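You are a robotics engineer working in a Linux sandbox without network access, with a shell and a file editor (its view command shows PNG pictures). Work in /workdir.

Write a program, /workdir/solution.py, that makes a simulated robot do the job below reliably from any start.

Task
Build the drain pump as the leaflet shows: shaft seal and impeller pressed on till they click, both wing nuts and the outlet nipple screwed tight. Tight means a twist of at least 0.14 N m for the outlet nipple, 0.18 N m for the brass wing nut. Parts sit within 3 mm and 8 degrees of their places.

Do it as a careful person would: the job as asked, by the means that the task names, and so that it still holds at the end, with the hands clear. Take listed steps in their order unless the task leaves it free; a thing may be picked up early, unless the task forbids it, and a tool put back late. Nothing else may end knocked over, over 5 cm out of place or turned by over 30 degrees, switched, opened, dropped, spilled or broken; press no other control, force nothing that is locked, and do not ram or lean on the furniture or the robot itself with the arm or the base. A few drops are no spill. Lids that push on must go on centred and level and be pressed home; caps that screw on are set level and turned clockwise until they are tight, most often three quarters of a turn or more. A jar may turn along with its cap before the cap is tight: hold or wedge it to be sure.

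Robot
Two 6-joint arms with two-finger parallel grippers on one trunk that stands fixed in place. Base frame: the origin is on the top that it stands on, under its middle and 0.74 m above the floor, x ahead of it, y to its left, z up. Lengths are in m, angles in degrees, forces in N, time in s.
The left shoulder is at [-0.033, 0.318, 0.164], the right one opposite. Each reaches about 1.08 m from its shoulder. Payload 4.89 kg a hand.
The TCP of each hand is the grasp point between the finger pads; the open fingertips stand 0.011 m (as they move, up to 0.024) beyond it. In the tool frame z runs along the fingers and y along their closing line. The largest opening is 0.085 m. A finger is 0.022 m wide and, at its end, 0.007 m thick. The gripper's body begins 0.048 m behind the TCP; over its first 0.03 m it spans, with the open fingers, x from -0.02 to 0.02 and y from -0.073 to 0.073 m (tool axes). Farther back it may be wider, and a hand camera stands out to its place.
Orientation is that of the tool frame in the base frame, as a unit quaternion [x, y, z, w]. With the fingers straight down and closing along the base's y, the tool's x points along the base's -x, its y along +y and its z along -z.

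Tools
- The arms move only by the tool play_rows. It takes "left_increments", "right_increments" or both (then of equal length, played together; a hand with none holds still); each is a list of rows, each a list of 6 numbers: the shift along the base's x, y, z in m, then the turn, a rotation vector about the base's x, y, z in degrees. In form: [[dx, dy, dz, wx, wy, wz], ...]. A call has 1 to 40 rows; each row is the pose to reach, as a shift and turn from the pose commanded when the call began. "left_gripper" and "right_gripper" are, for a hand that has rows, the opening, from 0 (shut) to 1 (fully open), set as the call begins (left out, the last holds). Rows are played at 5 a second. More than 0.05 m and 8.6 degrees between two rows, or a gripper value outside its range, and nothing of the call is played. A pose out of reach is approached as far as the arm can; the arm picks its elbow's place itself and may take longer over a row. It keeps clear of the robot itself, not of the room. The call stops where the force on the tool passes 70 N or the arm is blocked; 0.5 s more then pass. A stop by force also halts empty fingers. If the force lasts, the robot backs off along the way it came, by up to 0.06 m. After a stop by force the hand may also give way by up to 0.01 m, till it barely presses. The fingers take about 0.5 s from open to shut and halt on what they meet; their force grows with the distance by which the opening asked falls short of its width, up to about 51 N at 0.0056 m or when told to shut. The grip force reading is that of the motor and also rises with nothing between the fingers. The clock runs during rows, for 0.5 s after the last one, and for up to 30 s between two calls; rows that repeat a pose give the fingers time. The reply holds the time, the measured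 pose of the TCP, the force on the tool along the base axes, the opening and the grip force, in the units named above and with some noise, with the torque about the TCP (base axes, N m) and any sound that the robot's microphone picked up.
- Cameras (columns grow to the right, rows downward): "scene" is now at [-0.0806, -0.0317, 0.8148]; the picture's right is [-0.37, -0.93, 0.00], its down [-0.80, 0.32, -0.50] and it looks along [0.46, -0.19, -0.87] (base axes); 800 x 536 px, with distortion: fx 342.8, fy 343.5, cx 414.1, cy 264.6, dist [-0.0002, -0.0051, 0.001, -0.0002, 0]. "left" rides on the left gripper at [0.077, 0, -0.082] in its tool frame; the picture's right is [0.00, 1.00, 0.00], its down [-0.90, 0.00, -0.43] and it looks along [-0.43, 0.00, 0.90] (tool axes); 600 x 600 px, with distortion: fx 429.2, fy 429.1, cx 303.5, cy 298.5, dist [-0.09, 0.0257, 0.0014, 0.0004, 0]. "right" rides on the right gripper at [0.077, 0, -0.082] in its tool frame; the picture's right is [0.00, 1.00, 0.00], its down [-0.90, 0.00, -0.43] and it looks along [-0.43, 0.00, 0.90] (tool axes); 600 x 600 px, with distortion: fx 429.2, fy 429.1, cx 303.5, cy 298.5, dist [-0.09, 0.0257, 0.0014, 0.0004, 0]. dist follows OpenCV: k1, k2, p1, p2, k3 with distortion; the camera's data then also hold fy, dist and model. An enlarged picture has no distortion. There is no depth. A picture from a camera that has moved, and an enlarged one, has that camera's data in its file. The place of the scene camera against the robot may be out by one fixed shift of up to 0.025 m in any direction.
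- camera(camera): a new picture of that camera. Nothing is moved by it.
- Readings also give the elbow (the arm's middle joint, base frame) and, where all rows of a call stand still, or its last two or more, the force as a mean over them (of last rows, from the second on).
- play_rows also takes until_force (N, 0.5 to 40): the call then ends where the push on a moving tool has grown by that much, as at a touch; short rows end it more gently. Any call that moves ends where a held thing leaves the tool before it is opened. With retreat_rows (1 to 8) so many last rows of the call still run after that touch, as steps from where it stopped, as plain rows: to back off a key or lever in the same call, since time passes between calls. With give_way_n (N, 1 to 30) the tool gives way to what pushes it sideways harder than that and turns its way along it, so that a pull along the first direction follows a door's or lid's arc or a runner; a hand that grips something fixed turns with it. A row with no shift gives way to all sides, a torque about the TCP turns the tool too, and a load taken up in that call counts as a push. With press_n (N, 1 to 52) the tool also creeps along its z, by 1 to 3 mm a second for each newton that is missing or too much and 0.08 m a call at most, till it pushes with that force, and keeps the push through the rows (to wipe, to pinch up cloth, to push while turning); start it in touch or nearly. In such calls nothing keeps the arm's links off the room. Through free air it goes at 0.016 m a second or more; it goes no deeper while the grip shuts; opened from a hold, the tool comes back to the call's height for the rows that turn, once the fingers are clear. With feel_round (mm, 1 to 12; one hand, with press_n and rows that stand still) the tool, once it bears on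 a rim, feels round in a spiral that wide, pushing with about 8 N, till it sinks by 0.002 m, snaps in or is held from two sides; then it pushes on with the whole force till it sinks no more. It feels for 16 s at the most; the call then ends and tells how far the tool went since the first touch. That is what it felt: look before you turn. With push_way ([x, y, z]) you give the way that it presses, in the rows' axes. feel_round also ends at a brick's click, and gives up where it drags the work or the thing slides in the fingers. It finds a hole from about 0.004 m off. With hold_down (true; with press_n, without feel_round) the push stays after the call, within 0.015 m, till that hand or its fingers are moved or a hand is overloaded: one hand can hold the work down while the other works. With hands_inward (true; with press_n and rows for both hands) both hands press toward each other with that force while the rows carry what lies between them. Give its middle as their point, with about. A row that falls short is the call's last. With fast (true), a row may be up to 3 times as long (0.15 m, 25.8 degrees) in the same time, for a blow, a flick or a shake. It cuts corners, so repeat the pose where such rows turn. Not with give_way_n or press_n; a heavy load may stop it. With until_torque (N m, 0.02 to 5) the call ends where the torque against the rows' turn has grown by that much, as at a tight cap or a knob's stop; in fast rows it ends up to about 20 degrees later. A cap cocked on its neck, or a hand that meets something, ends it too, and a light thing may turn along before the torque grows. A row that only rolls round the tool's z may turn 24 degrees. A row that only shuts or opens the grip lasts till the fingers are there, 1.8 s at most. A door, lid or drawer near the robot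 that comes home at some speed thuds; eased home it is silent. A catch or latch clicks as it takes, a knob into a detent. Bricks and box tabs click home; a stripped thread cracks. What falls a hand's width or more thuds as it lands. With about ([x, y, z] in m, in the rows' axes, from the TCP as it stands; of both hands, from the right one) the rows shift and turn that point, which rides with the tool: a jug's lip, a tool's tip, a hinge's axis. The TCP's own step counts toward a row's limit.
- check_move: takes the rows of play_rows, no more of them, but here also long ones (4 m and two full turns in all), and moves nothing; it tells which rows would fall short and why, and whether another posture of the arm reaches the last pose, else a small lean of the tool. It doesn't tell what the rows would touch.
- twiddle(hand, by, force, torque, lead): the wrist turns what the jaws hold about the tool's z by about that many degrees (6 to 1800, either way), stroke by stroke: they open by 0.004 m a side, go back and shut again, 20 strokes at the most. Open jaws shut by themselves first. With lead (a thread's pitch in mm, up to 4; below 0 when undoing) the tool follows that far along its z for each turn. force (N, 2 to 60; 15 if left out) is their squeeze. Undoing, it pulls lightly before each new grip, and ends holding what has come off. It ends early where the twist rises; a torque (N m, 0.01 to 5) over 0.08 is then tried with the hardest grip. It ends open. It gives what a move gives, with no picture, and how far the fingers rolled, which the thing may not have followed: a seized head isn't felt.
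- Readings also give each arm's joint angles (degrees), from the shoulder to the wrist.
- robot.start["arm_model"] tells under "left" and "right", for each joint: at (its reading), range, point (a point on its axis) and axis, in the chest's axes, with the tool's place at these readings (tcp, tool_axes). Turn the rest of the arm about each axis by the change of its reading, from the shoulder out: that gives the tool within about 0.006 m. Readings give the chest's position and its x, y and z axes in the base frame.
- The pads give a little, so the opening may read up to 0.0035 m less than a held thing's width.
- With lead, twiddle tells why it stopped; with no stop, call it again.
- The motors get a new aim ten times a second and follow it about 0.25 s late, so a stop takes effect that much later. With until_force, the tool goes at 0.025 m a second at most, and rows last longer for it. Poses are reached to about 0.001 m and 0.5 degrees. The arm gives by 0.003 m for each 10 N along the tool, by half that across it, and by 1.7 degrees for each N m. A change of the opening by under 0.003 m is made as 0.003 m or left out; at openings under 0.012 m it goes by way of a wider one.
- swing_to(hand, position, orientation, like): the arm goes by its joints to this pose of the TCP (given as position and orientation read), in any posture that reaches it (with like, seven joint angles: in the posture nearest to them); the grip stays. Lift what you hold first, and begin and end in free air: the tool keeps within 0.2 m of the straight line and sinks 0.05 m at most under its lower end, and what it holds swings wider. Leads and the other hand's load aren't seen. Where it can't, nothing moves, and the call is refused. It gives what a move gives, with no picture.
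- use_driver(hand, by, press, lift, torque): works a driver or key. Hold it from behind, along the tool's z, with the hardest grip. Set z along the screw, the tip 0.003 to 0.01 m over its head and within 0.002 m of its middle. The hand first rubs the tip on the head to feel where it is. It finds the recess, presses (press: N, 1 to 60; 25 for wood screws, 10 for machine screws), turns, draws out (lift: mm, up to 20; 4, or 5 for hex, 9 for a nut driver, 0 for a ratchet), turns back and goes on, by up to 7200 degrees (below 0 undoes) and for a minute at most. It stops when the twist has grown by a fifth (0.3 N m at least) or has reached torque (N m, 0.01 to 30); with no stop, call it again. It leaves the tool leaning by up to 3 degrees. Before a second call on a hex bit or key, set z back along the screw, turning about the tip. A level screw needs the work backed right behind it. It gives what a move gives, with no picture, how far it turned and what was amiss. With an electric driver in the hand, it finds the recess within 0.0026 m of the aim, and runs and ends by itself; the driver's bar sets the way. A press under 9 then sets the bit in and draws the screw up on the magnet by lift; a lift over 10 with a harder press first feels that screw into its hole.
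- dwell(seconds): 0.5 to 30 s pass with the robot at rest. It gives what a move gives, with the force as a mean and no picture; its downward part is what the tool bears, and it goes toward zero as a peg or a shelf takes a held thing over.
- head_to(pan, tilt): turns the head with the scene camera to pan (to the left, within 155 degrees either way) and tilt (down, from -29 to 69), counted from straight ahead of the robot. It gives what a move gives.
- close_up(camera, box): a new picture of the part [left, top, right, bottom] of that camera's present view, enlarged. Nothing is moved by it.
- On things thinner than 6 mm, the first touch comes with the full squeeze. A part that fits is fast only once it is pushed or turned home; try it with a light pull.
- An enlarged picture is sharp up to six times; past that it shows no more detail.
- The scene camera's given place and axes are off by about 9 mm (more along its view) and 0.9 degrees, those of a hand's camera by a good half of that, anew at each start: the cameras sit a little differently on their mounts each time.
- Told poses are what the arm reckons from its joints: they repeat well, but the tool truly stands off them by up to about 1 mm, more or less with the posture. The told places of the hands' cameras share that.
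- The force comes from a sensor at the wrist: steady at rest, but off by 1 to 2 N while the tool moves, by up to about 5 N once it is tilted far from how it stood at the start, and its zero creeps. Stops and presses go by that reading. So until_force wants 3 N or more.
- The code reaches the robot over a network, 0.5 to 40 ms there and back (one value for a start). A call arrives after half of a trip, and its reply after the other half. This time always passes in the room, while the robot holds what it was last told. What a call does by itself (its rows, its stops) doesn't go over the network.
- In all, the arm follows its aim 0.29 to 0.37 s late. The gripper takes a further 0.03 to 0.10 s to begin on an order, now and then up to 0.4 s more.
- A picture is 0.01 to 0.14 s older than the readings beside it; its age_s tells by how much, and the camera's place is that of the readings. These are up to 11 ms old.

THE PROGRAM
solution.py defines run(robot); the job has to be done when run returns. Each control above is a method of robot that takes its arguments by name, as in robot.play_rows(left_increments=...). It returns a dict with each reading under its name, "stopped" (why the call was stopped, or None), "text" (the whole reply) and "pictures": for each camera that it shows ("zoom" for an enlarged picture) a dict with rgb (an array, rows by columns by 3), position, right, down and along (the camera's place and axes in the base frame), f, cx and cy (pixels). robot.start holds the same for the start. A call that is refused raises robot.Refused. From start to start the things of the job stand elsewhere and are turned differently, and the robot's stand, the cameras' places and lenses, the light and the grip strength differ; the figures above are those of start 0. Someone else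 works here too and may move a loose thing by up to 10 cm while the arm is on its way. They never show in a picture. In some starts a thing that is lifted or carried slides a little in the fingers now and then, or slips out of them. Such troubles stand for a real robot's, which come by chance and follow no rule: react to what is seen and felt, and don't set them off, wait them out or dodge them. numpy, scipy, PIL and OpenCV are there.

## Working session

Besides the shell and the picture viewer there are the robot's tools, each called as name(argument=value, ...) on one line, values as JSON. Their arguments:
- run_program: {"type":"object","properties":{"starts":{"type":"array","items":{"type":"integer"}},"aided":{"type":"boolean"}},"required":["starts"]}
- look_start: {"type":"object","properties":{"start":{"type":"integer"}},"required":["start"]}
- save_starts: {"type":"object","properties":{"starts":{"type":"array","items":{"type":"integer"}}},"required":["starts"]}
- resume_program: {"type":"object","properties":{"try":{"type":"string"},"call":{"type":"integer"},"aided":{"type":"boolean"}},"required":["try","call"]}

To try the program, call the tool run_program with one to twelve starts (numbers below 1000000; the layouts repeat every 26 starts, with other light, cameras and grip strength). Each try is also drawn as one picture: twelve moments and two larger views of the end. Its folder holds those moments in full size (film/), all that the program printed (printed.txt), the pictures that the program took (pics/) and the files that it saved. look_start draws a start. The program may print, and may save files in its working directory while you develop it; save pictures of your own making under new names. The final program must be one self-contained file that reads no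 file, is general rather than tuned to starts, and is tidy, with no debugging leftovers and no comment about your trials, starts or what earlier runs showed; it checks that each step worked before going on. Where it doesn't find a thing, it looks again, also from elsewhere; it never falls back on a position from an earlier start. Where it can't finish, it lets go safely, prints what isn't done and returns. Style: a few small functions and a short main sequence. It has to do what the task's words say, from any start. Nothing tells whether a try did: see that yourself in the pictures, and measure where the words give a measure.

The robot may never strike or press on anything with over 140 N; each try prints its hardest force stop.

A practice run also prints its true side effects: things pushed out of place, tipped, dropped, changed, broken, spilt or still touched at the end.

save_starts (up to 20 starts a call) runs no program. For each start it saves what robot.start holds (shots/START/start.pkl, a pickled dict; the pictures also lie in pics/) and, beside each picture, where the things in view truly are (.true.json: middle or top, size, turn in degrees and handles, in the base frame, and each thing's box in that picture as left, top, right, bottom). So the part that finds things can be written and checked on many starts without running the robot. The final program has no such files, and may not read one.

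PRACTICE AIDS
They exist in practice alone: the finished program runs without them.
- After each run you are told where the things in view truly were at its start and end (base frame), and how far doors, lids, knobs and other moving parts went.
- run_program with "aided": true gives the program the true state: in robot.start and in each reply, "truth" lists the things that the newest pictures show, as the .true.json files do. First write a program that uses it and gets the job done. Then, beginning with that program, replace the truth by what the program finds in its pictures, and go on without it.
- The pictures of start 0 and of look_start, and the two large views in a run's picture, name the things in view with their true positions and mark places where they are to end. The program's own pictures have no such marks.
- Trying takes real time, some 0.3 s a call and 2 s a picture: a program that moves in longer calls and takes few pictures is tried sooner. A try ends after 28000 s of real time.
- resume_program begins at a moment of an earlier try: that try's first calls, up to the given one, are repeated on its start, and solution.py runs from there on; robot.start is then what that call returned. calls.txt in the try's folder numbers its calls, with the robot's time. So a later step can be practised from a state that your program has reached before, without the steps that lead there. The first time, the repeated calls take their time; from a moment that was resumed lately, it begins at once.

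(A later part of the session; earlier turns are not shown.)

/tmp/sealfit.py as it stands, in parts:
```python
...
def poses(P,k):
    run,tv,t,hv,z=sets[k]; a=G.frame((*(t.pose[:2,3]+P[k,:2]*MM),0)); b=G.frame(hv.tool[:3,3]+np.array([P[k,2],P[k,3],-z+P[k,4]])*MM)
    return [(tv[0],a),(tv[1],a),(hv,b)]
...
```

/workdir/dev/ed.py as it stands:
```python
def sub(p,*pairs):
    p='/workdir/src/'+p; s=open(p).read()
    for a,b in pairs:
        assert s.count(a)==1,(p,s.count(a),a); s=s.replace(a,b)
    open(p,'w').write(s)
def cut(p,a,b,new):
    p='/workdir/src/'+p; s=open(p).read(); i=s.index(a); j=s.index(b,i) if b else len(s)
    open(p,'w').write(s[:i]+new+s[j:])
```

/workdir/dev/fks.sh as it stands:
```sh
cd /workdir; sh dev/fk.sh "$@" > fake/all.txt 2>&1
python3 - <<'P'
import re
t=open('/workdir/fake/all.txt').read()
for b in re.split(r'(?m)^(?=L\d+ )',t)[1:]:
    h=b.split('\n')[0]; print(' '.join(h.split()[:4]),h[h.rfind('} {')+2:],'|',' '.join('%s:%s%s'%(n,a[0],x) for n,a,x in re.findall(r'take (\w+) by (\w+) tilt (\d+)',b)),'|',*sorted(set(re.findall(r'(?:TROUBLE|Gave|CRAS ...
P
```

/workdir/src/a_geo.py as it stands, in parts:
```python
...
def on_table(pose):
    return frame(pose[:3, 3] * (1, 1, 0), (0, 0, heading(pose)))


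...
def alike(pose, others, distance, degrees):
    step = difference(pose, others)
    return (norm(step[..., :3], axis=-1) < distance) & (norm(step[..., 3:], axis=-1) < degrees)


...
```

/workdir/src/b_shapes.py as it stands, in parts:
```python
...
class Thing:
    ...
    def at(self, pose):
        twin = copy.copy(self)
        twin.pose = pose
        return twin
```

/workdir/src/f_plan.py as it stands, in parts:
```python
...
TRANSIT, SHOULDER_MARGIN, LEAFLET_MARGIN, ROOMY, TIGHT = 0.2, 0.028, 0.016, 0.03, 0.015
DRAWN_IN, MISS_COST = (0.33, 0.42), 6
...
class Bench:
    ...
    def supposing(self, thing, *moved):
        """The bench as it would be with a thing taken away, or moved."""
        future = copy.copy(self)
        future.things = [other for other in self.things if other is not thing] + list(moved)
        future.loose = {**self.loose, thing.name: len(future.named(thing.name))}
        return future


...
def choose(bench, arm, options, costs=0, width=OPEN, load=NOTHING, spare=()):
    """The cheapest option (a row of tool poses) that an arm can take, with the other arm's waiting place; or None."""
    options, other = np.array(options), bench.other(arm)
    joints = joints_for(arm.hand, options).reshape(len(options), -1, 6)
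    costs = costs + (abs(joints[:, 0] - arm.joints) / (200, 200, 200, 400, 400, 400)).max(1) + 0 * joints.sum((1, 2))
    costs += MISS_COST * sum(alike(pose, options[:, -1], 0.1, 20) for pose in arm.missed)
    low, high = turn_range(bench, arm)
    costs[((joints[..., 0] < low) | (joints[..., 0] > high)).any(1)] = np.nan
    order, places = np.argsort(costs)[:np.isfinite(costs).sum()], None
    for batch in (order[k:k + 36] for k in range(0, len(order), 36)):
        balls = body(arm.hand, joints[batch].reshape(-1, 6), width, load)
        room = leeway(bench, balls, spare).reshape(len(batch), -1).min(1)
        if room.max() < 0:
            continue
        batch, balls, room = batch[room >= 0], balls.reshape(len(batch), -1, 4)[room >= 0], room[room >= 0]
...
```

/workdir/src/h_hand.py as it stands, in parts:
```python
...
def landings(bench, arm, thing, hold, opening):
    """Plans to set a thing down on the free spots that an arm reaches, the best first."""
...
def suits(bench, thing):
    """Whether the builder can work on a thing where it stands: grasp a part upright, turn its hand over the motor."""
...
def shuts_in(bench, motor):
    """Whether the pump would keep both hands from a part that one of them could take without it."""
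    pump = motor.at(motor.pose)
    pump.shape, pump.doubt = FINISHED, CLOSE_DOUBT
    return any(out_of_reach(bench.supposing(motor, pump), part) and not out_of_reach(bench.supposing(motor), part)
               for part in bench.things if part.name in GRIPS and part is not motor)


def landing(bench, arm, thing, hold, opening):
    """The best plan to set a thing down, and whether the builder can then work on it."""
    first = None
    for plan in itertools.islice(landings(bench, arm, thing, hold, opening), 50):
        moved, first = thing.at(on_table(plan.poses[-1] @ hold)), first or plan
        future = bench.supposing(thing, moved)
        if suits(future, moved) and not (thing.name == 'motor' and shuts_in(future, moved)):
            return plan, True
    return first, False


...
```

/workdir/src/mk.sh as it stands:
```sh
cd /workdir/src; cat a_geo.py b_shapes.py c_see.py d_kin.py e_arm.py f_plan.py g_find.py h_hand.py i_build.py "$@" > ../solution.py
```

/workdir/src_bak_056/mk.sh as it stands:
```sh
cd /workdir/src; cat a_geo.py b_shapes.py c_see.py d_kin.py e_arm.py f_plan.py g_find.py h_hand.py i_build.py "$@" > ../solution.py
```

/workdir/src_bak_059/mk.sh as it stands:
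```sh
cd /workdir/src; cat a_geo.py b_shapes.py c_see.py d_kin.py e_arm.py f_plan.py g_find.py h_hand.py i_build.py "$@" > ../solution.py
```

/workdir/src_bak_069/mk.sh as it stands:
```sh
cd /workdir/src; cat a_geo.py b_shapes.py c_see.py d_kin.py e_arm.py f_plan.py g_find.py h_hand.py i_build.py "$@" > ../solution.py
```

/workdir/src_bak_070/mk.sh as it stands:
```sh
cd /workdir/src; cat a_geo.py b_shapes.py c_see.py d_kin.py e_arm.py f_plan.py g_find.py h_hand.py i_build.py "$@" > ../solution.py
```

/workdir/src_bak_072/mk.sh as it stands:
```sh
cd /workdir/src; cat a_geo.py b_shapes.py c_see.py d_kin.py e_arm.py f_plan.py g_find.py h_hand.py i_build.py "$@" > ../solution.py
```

```bash
cd /workdir && python - <<'E'
import sys; sys.path.insert(0,'dev')
from ed import *
sub('f_plan.py',("    costs += MISS_COST * sum(alike(pose, options[:, -1], 0.1, 20) for pose in arm.missed)\n",
"""    for pose in arm.missed:
        costs += MISS_COST * (alike(pose, options[:, 0], 0.05, 20) | alike(pose, options[:, -1], 0.1, 20))
"""))
sub('h_hand.py',('''    first = None
    for plan in itertools.islice(landings(bench, arm, thing, hold, opening), 50):
        moved, first = thing.at(on_table(plan.poses[-1] @ hold)), first or plan
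        future = bench.supposing(thing, moved)
        if suits(future, moved) and not (thing.name == 'motor' and shuts_in(future, moved)):
            return plan, True
    return first, False
''','''    passed_over = []
    for plan in itertools.islice(landings(bench, arm, thing, hold, opening), 50):
        moved = thing.at(on_table(plan.poses[-1] @ hold))
        future = bench.supposing(thing, moved)
        future.margin = ROOMY
        if plan.cost < MISS_COST and suits(future, moved) and not (thing.name == 'motor' and shuts_in(future, moved)):
            return plan, True
        passed_over.append(plan)
    return min(passed_over, key=lambda plan: plan.cost // MISS_COST, default=None), False
'''))
E
sh src/mk.sh; python dev/t160.py;  time sh dev/fks.sh | cut -c1-220
```

```text
start [ 75.  11. 110. 142.  80. 156.] 0.011 [53 47 52 42 48] [0.011 0.014 0.016 0.018 0.019]
0.03 True [0.11 0.11 0.04] [ 56. -12. 131. 136.  73. 138.] [-60. -24.  98.  74.  90.   0.] 18 1.3
0.03 True [0.11 0.11 0.04] [ 56. -12. 131. 136.  73. 138.] [-60. -24.  98.  74.  90.   0.] 18 1.3
0.03 True [0.11 0.11 0.04] [ 56. -12. 131. 136.  73. 138.] [-60. -24.  98.  74.  90.   0.] 18 1.3
0.03 True [0.11 0.11 0.04] [ 56. -12. 131. 136.  73. 138.] [-60. -24.  98.  74.  90.   0.] 18 1.3
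0.015 True [0.11 0.11 0.04] [ 56. -12. 131. 136.  73. 138.] [-60. -24.  98.  74.  90.   0.] 18 1.3
0.015 True [0.11 0.11 0.04] [ 56. -12. 131. 136.  73. 138.] [-60. -24.  98.  74.  90.   0.] 18 1.3
0.015 True [0.11 0.11 0.04] [ 56. -12. 131. 136.  73. 138.] [-60. -24.  98.  74.  90.   0.] 18 1.3
0.015 True [0.11 0.11 0.04] [ 56. -12. 131. 136.  73. 138.] [-60. -24.  98.  74.  90.   0.] 18 1.3
L0 t=572 h=[0.03/0.11/0.18] cpu=16 {} | seal:r12 impeller:r35 | 
L1 t=558 h=[0.04/0.05/0.09] cpu=15 {} | impeller:r24 nipple:r12 | 
L2 t=634 h=[0.02/0.03/0.13] cpu=30 {} | seal:r24 impeller:r24 nut:r12 ball:r35 nipple:r35 | 
L3 t=625 h=[0.02/0.04/0.09] cpu=24 {} | motor:r0 seal:r12 impeller:r12 nut:r45 | MOTOR rows 26 high 0 max 0.03 
L4 t=671 h=[0.02/0.06/0.16] cpu=22 {} | impeller:r12 ring:r12 housing:r12 nut:r24 nipple:l12 | 
L5 t=625 h=[0.04/0.05/0.16] cpu=26 {} | motor:r0 seal:r12 impeller:r24 ring:r12 nut:r12 | MOTOR rows 35 high 0 max 0.04 
L6 t=522 h=[0.03/0.09/0.17] cpu=13 {} | impeller:r12 | 
L7 t=506 h=[0.04/0.07/0.12] cpu=11 {} |  | 
L8 t=693 h=[0.04/0.17/0.39] cpu=34 {} | motor:l0 seal:r35 | MOTOR rows 36 high 13 max 0.08 
L9 t=526 h=[0.03/0.08/0.14] cpu=12 {} | ball:r12 | 
L10 t=689 h=[0.02/0.07/0.13] cpu=24 {} | ring:r24 housing:l24 nut:r35 nut:r45 ball:r12 nipple:r12 | 
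L11 t=744 h=[0.03/0.05/0.13] cpu=43 {} | motor:l0 motor:r0 seal:r35 impeller:r12 ring:l0 nut:r35 ball:r35 nipple:r12 | MOTOR rows 53 high 0 max 0.04 
L12 t=591 h=[0.04/0.05/0.11] cpu=21 {} | motor:l0 ball:r24 | MOTOR rows 28 high 0 max 0.04 
L13 t=647 h=[0.04/0.05/0.14] cpu=25 {} | nut:l0 ball:l12 nipple:r35 | 
L14 t=569 h=[0.03/0.04/0.1] cpu=15 {} | impeller:r12 ball:r24 | 
L15 t=589 h=[0.04/0.08/0.22] cpu=17 {} | seal:r35 nut:r12 nipple:r24 | 
L16 t=598 h=[0.03/0.06/0.17] cpu=20 {} | seal:r12 impeller:l12 nut:r12 | 
L17 t=595 h=[0.04/0.04/0.12] cpu=24 {} | motor:l0 impeller:r24 nut:r12 | MOTOR rows 26 high 0 max 0.04 
L18 t=546 h=[0.03/0.09/0.16] cpu=25 {} | motor:r12 impeller:r12 | MOTOR rows 24 high 0 max 0.03 
L19 t=637 h=[0.03/0.05/0.13] cpu=28 {} | motor:l0 impeller:r24 nut:r12 ball:r24 | MOTOR rows 39 high 0 max 0.03 
L20 t=561 h=[0.03/0.06/0.17] cpu=15 {} | impeller:r12 nut:r24 | 
L21 t=620 h=[0.03/0.09/0.16] cpu=24 {} | motor:l0 seal:r12 impeller:r24 | MOTOR rows 26 high 0 max 0.03 
L22 t=573 h=[0.04/0.07/0.15] cpu=14 {} | seal:r12 impeller:r24 | 
L23 t=554 h=[0.03/0.04/0.1] cpu=15 {} | seal:r12 impeller:r35 | 
L24 t=538 h=[0.03/0.05/0.11] cpu=14 {} | seal:r24 nut:r12 | 
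L25 t=649 h=[0.04/0.08/0.17] cpu=26 {'left-arm': (0.013, 'stand_motor', 49)} | motor:l12 seal:r12 impeller:r35 ball:r12 | MOTOR rows 31 high 6 max 0.10 
real	4m58.784s
user	9m6.972s
sys	0m18.675s
```

```bash
cd /workdir && cp -r src src_bak_076 && sh src/mk.sh x_dbg.py y.py
```

```text
(no output)
```

run_program(starts=[160,158,166,134,128,192])

```text
start 160: the program ran to its end; ended at 781 s after 427 calls; force stops 0; side effects: none; picture: runs/076_start160/film.png
truly, at the start (base frame, m): drain pump motor middle [0.216, 0.003, 0.056], turned 109.0 degrees; sealing ring middle [-0.047, -0.217, 0.022], turned 86.0 degrees; pump housing middle [0.008, 0.147, 0.029], turned -113.0 degrees; check ball middle [0.139, -0.119, 0.008], turned -85.0 degrees; shaft seal middle [0.132, 0.116, 0.006], turned 4.0 degrees; impeller middle [0.078, -0.182, 0.007], turned 168.0 degrees; brass wing nut middle [0.03, 0.284, 0.009], turned -79.0 degrees; brass wing nut middle [0.194, 0.14, 0.009], turned 52.0 degrees; outlet nipple middle [0.126, 0.213, 0.02], turned 129.0 degrees
truly, at the end (base frame, m): drain pump motor middle [0.217, 0.003, 0.056], turned 109.0 degrees; brass wing nut middle [0.054, 0.276, 0.007], turned -69.0 degrees; outlet nipple middle [0.126, 0.213, 0.02], turned 129.0 degrees; leaflet middle [-0.181, 0.113, 0.133], turned 90.0 degrees
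Gave up: the right hand did not get where it should. Not done: start the second wing nut; run the second wing nut down; tighten the wing nuts; put the ball in; start the nipple; run the nipple down; t END t=781 pics=131 cpu=202 ['5:the impeller was not under the hand', '5:the impeller was not where it had been seen', '11:the nut slipped from the fingers', '11:the right hand did not get where it should', '11:the right hand did not get where it should', '11:the right hand did not get where it should', '11:the right hand did not get where it should', '11:the right hand did not get where it should', '11:the right hand did not get where it should', '11:the right hand did not get where it should', '11:the right hand did not get where it should', '11:the right hand did not get where it should', '11:the right hand did not get where it should', '11:the right hand did not get where it should']

start 158: the program ran to its end; ended at 1214 s after 739 calls; force stops 0; side effects: none; picture: runs/076_start158/film.png
truly, at the start (base frame, m): drain pump motor middle [0.311, -0.342, 0.056], turned -43.0 degrees; sealing ring middle [0.185, -0.013, 0.022], turned -44.0 degrees; pump housing middle [0.516, -0.481, 0.029], turned -7.0 degrees; check ball middle [0.069, -0.277, 0.008], turned 179.0 degrees; shaft seal middle [0.016, -0.224, 0.006], turned -21.0 degrees; impeller middle [0.185, -0.253, 0.007], turned 117.0 degrees; brass wing nut middle [0.569, -0.633, 0.009], turned 1.0 degrees; brass wing nut middle [0.324, -0.48, 0.009], turned 155.0 degrees; outlet nipple middle [0.143, -0.333, 0.02], turned -69.0 degrees; leaflet middle [0.504, -0.166, 0.133], turned -47.0 degrees; small parts board middle [0.207, -0.034, 0.01], turned -44.0 degrees
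truly, at the end (base frame, m): drain pump motor middle [0.309, -0.34, 0.056], turned -46.0 degrees; sealing ring middle [0.309, -0.339, 0.068], turned 35.0 degrees; pump housing middle [0.294, -0.354, 0.1], turned -46.0 degrees; impeller middle [0.309, -0.34, 0.091], turned 24.0 degrees; brass wing nut middle [0.274, -0.302, 0.112], turned -43.0 degrees; brass wing nut middle [0.345, -0.377, 0.112], turned 116.0 degrees; outlet nipple middle [0.269, -0.378, 0.123], turned -135.0 degrees; leaflet middle [0.504, -0.166, 0.133], turned -47.0 degrees
END t=1214 pics=179 cpu=121

start 166: the program ran to its end; ended at 1245 s after 767 calls; force stops 0; side effects: none; picture: runs/076_start166/film.png
truly, at the start (base frame, m): drain pump motor middle [0.197, 0.079, 0.056], turned -93.0 degrees; sealing ring middle [-0.034, -0.263, 0.022], turned 53.0 degrees; pump housing middle [0.167, 0.303, 0.029], turned -104.0 degrees; check ball middle [0.105, -0.037, 0.008], turned -38.0 degrees; shaft seal middle [0.273, -0.132, 0.006], turned 167.0 degrees; impeller middle [0.174, -0.097, 0.007], turned 59.0 degrees; brass wing nut middle [0.096, 0.016, 0.009], turned 97.0 degrees; brass wing nut middle [0.044, 0.282, 0.009], turned 162.0 degrees; outlet nipple middle [0.067, 0.127, 0.02], turned -49.0 degrees
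truly, at the end (base frame, m): drain pump motor middle [0.195, 0.081, 0.056], turned -93.0 degrees; sealing ring middle [0.194, 0.081, 0.068], turned -41.0 degrees; pump housing middle [0.174, 0.083, 0.1], turned -93.0 degrees; check ball middle [0.14, 0.085, 0.103], turned -64.0 degrees; impeller middle [0.195, 0.081, 0.091], turned 17.0 degrees; brass wing nut middle [0.197, 0.133, 0.112], turned -142.0 degrees; brass wing nut middle [0.192, 0.029, 0.112], turned 15.0 degrees; outlet nipple middle [0.139, 0.085, 0.123], turned 64.0 degrees; leaflet middle [-0.174, 0.079, 0.133], turned 85.0 degrees
END t=1245 pics=179 cpu=136 ['3:the seal was not under the hand', '3:the seal was not where it had been seen', '8:the right hand did not get where it should', '8:the right hand did not get where it should', '11:the right hand did not get where it should']

start 134: the program ran to its end; ended at 1069 s after 708 calls; force stops 0; side effects: none; picture: runs/076_start134/film.png
truly, at the start (base frame, m): drain pump motor middle [0.216, 0.003, 0.056], turned 109.0 degrees; sealing ring middle [-0.047, -0.217, 0.022], turned 86.0 degrees; pump housing middle [0.008, 0.147, 0.029], turned -113.0 degrees; check ball middle [0.139, -0.119, 0.008], turned -85.0 degrees; shaft seal middle [0.132, 0.116, 0.006], turned 4.0 degrees; impeller middle [0.078, -0.182, 0.007], turned 168.0 degrees; brass wing nut middle [0.03, 0.284, 0.009], turned -79.0 degrees; brass wing nut middle [0.194, 0.14, 0.009], turned 52.0 degrees; outlet nipple middle [0.126, 0.213, 0.02], turned 129.0 degrees
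truly, at the end (base frame, m): drain pump motor middle [0.219, 0.003, 0.056], turned 107.0 degrees; sealing ring middle [0.218, 0.004, 0.068], turned -41.0 degrees; pump housing middle [0.239, 0.01, 0.1], turned 107.0 degrees; impeller middle [0.219, 0.003, 0.091], turned 159.0 degrees; brass wing nut middle [0.203, 0.053, 0.112], turned -84.0 degrees; brass wing nut middle [0.234, -0.046, 0.112], turned 127.0 degrees; outlet nipple middle [0.271, 0.02, 0.123], turned -91.0 degrees; leaflet middle [-0.181, 0.113, 0.133], turned 90.0 degrees
END t=1069 pics=155 cpu=86 ['7:there is no room for the fingers round the ring']

start 128: the program ran to its end; ended at 975 s after 655 calls; force stops 0; side effects: none; picture: runs/076_start128/film.png
truly, at the start (base frame, m): drain pump motor middle [0.341, -0.311, 0.056], turned 165.0 degrees; sealing ring middle [0.121, -0.065, 0.022], turned -35.0 degrees; pump housing middle [0.629, -0.528, 0.029], turned -86.0 degrees; check ball middle [0.303, -0.152, 0.008], turned -139.0 degrees; shaft seal middle [0.136, -0.296, 0.006], turned -23.0 degrees; impeller middle [0.038, -0.126, 0.007], turned 142.0 degrees; brass wing nut middle [0.227, -0.245, 0.009], turned 18.0 degrees; brass wing nut middle [0.394, -0.688, 0.009], turned -85.0 degrees; outlet nipple middle [0.445, -0.475, 0.02], turned 129.0 degrees; leaflet middle [0.5, -0.115, 0.133], turned -42.0 degrees; small parts board middle [0.146, -0.083, 0.01], turned -35.0 degrees
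truly, at the end (base frame, m): drain pump motor middle [0.34, -0.312, 0.056], turned 164.0 degrees; sealing ring middle [0.34, -0.313, 0.068], turned -107.0 degrees; pump housing middle [0.347, -0.292, 0.1], turned 164.0 degrees; check ball middle [0.356, -0.259, 0.103], turned 154.0 degrees; impeller middle [0.34, -0.312, 0.091], turned -66.0 degrees; brass wing nut middle [0.291, -0.297, 0.112], turned 130.0 degrees; brass wing nut middle [0.39, -0.326, 0.112], turned 120.0 degrees; outlet nipple middle [0.356, -0.258, 0.123], turned -167.0 degrees; leaflet middle [0.5, -0.115, 0.133], turned -42.0 degrees; small parts board middle [0.146, -0.083, 0.01], turned -35.0 degrees
END t=975 pics=156 cpu=81 ['3:the seal was not under the hand', '3:the seal was not where it had been seen', '5:the impeller slipped from the fingers']

start 192: the program ran to its end; ended at 1285 s after 844 calls; force stops 0; side effects: none; picture: runs/076_start192/film.png
truly, at the start (base frame, m): drain pump motor middle [0.197, 0.079, 0.056], turned -93.0 degrees; sealing ring middle [-0.034, -0.263, 0.022], turned 53.0 degrees; pump housing middle [0.167, 0.303, 0.029], turned -104.0 degrees; check ball middle [0.105, -0.037, 0.008], turned -38.0 degrees; shaft seal middle [0.273, -0.132, 0.006], turned 167.0 degrees; impeller middle [0.174, -0.097, 0.007], turned 59.0 degrees; brass wing nut middle [0.096, 0.016, 0.009], turned 97.0 degrees; brass wing nut middle [0.044, 0.282, 0.009], turned 162.0 degrees; outlet nipple middle [0.067, 0.127, 0.02], turned -49.0 degrees
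truly, at the end (base frame, m): drain pump motor middle [0.196, 0.079, 0.056], turned -93.0 degrees; sealing ring middle [0.197, 0.08, 0.068], turned -60.0 degrees; pump housing middle [0.175, 0.081, 0.1], turned -94.0 degrees; check ball middle [0.141, 0.083, 0.103], turned -81.0 degrees; impeller middle [0.196, 0.079, 0.091], turned 136.0 degrees; brass wing nut middle [0.199, 0.131, 0.112], turned 156.0 degrees; brass wing nut middle [0.193, 0.027, 0.112], turned -76.0 degrees; outlet nipple middle [0.141, 0.083, 0.123], turned 45.0 degrees; leaflet middle [-0.174, 0.079, 0.133], turned 85.0 degrees
END t=1285 pics=192 cpu=106 ['3:the seal does not go down to its seat', '8:the right hand did not get where it should', '8:the right hand did not get where it should', '11:the right hand did not get where it should']
```

```bash
cd /workdir && sh src/mk.sh; for d in runs/076_*; do echo == $d; grep -h "TROUBLE\|MISS\|HELD UP\|70 N\|limit" $d/log.txt | cut -c1-230; done
```

```text
== runs/076_start128
TROUBLE the seal was not under the hand ['lay_on_shaft', 'fetch', 'make_handy', 'relocate', 'take']
TROUBLE the seal was not where it had been seen ['lay_on_shaft', 'fetch', 'make_handy', 'relocate', 'take', 'look_over', 'inspect']
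TROUBLE the impeller slipped from the fingers ['lay_on_shaft', 'line_up', 'hover', 'go', 'travel', 'follow', 'play', 'play']
== runs/076_start134
TROUBLE there is no room for the fingers round the ring ['lay_ring', 'fetch', 'take']
== runs/076_start158
== runs/076_start160
TROUBLE the impeller was not under the hand ['lay_on_shaft', 'fetch', 'make_handy', 'relocate', 'take']
TROUBLE the impeller was not where it had been seen ['lay_on_shaft', 'fetch', 'make_handy', 'relocate', 'take', 'look_over', 'inspect']
TROUBLE the nut slipped from the fingers ['start_thread', 'fetch', 'make_handy', 'relocate', 'take', 'line', 'shift', 'play', 'play']
   MISS (51.9 275.0 27.6 | 21.2 lean 24.0) [  87.8   36.6   93.5  140.2  112.  -115.8] clock: 541.2
TROUBLE the right hand did not get where it should ['start_thread', 'fetch', 'make_handy', 'relocate', 'take', 'reach_round', 'expect', 'expect']
   MISS (52.0 274.8 27.6 | 21.4 lean 24.0) [  87.6   36.5   93.6  140.2  111.6 -115.4] clock: 565.4
TROUBLE the right hand did not get where it should ['start_thread', 'fetch', 'make_handy', 'relocate', 'take', 'reach_round', 'expect', 'expect']
   MISS (52.1 274.9 27.6 | 21.5 lean 24.0) [  87.8   36.7   93.8  140.7  112.  -115.8] clock: 587.6
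TROUBLE the right hand did not get where it should ['start_thread', 'fetch', 'make_handy', 'relocate', 'take', 'reach_round', 'expect', 'expect']
   MISS (51.7 275.0 27.6 | 21.2 lean 24.0) [  87.8   36.5   93.8  140.6  112.  -115.8] clock: 609.8
TROUBLE the right hand did not get where it should ['start_thread', 'fetch', 'make_handy', 'relocate', 'take', 'reach_round', 'expect', 'expect']
   MISS (52.0 275.0 27.6 | 20.8 lean 24.0) [  87.8   36.6   93.7  140.2  112.  -115.2] clock: 634.4
TROUBLE the right hand did not get where it should ['start_thread', 'fetch', 'make_handy', 'relocate', 'take', 'reach_round', 'expect', 'expect']
   MISS (51.8 275.1 27.6 | 21.1 lean 24.0) [  87.7   36.5   93.7  140.2  111.6 -115.5] clock: 657.7
TROUBLE the right hand did not get where it should ['start_thread', 'fetch', 'make_handy', 'relocate', 'take', 'reach_round', 'expect', 'expect']
   MISS (51.8 274.9 27.6 | 21.5 lean 24.0) [  87.7   36.6   93.9  140.8  111.8 -115.8] clock: 681.3
TROUBLE the right hand did not get where it should ['start_thread', 'fetch', 'make_handy', 'relocate', 'take', 'reach_round', 'expect', 'expect']
   MISS (52.2 275.1 27.6 | 21.3 lean 24.0) [  87.7   36.5   93.7  140.2  111.8 -115.7] clock: 701.8
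TROUBLE the right hand did not get where it should ['start_thread', 'fetch', 'make_handy', 'relocate', 'take', 'reach_round', 'expect', 'expect']
   MISS (51.8 275.0 27.6 | 21.3 lean 24.0) [  87.7   36.6   93.6  140.2  111.8 -115.7] clock: 724.2
TROUBLE the right hand did not get where it should ['start_thread', 'fetch', 'make_handy', 'relocate', 'take', 'reach_round', 'expect', 'expect']
   MISS (51.8 275.1 27.6 | 21.0 lean 24.0) [  87.8   36.7   93.4  140.   112.  -115.1] clock: 748.8
TROUBLE the right hand did not get where it should ['start_thread', 'fetch', 'make_handy', 'relocate', 'take', 'reach_round', 'expect', 'expect']
   MISS (51.7 275.0 27.6 | 21.2 lean 24.0) [  87.8   36.7   93.5  140.2  111.9 -115.7] clock: 771.6
TROUBLE the right hand did not get where it should ['start_thread', 'fetch', 'make_handy', 'relocate', 'take', 'reach_round', 'expect', 'expect']
== runs/076_start166
TROUBLE the seal was not under the hand ['lay_on_shaft', 'fetch', 'take']
TROUBLE the seal was not where it had been seen ['lay_on_shaft', 'fetch', 'take', 'look_over', 'inspect']
   MISS (199.4 269.8 90.5 | -28.8 lean 0.0) [ 67.5  34.6  82.2 116.6  89.6 -83.4] clock: 336.8
TROUBLE the right hand did not get where it should ['lay_housing', 'fetch', 'take', 'go', 'travel', 'expect', 'expect']
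   MISS (199.4 270.0 90.5 | 1.2 lean 0.0) [  67.6   34.6   82.2  116.9   90.1 -113.9] clock: 345.8
TROUBLE the right hand did not get where it should ['lay_housing', 'fetch', 'take', 'go', 'travel', 'expect', 'expect']
   MISS (218.7 225.7 197.0 | 162.2 lean 135.1) [ 59.6  34.6  93.1 115.6  46.4  72.7] clock: 558.5
TROUBLE the right hand did not get where it should ['start_thread', 'fetch', 'make_handy', 'relocate', 'set_down', 'go', 'travel', 'expect', 'expect']
   MISS (218.6 225.5 197.0 | 162.2 lean 135.1) [ 59.6  34.6  93.1 115.6  46.4  72.7] clock: 575.3
   MISS (218.5 225.6 197.0 | 162.2 lean 135.1) [ 59.6  34.6  93.1 115.6  46.4  72.7] clock: 598.2
== runs/076_start192
TROUBLE the seal does not go down to its seat ['lay_on_shaft', 'sink']
   MISS (199.9 270.1 60.0 | -28.9 lean 0.0) [ 67.5  35.   82.5 117.6  89.9 -83.6] clock: 358.9
TROUBLE the right hand did not get where it should ['lay_housing', 'fetch', 'take', 'reach_round', 'expect', 'expect']
   MISS (199.9 270.0 60.0 | 1.1 lean 0.0) [  67.7   34.9   82.4  117.3   90.4 -113.6] clock: 369.6
TROUBLE the right hand did not get where it should ['lay_housing', 'fetch', 'take', 'reach_round', 'expect', 'expect']
   MISS (217.3 228.0 196.7 | 162.0 lean 135.2) [ 60.   34.9  92.7 115.4  46.5  73.1] clock: 581.9
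TROUBLE the right hand did not get where it should ['start_thread', 'fetch', 'make_handy', 'relocate', 'set_down', 'go', 'travel', 'expect', 'expect']
   MISS (216.3 227.5 196.7 | 161.9 lean 135.2) [ 60.   34.9  92.7 115.5  46.5  73.1] clock: 599.2
```

```bash
cd /workdir && wc -l src/*.py solution.py
```

```text
    97 src/a_geo.py
   238 src/b_shapes.py
   260 src/c_see.py
    82 src/d_kin.py
   104 src/e_arm.py
   323 src/f_plan.py
   181 src/g_find.py
   460 src/h_hand.py
   414 src/i_build.py
    22 src/x_dbg.py
    79 src/x_exp.py
   118 src/y.py
     5 src/z.py
  2159 solution.py
  4542 total
```

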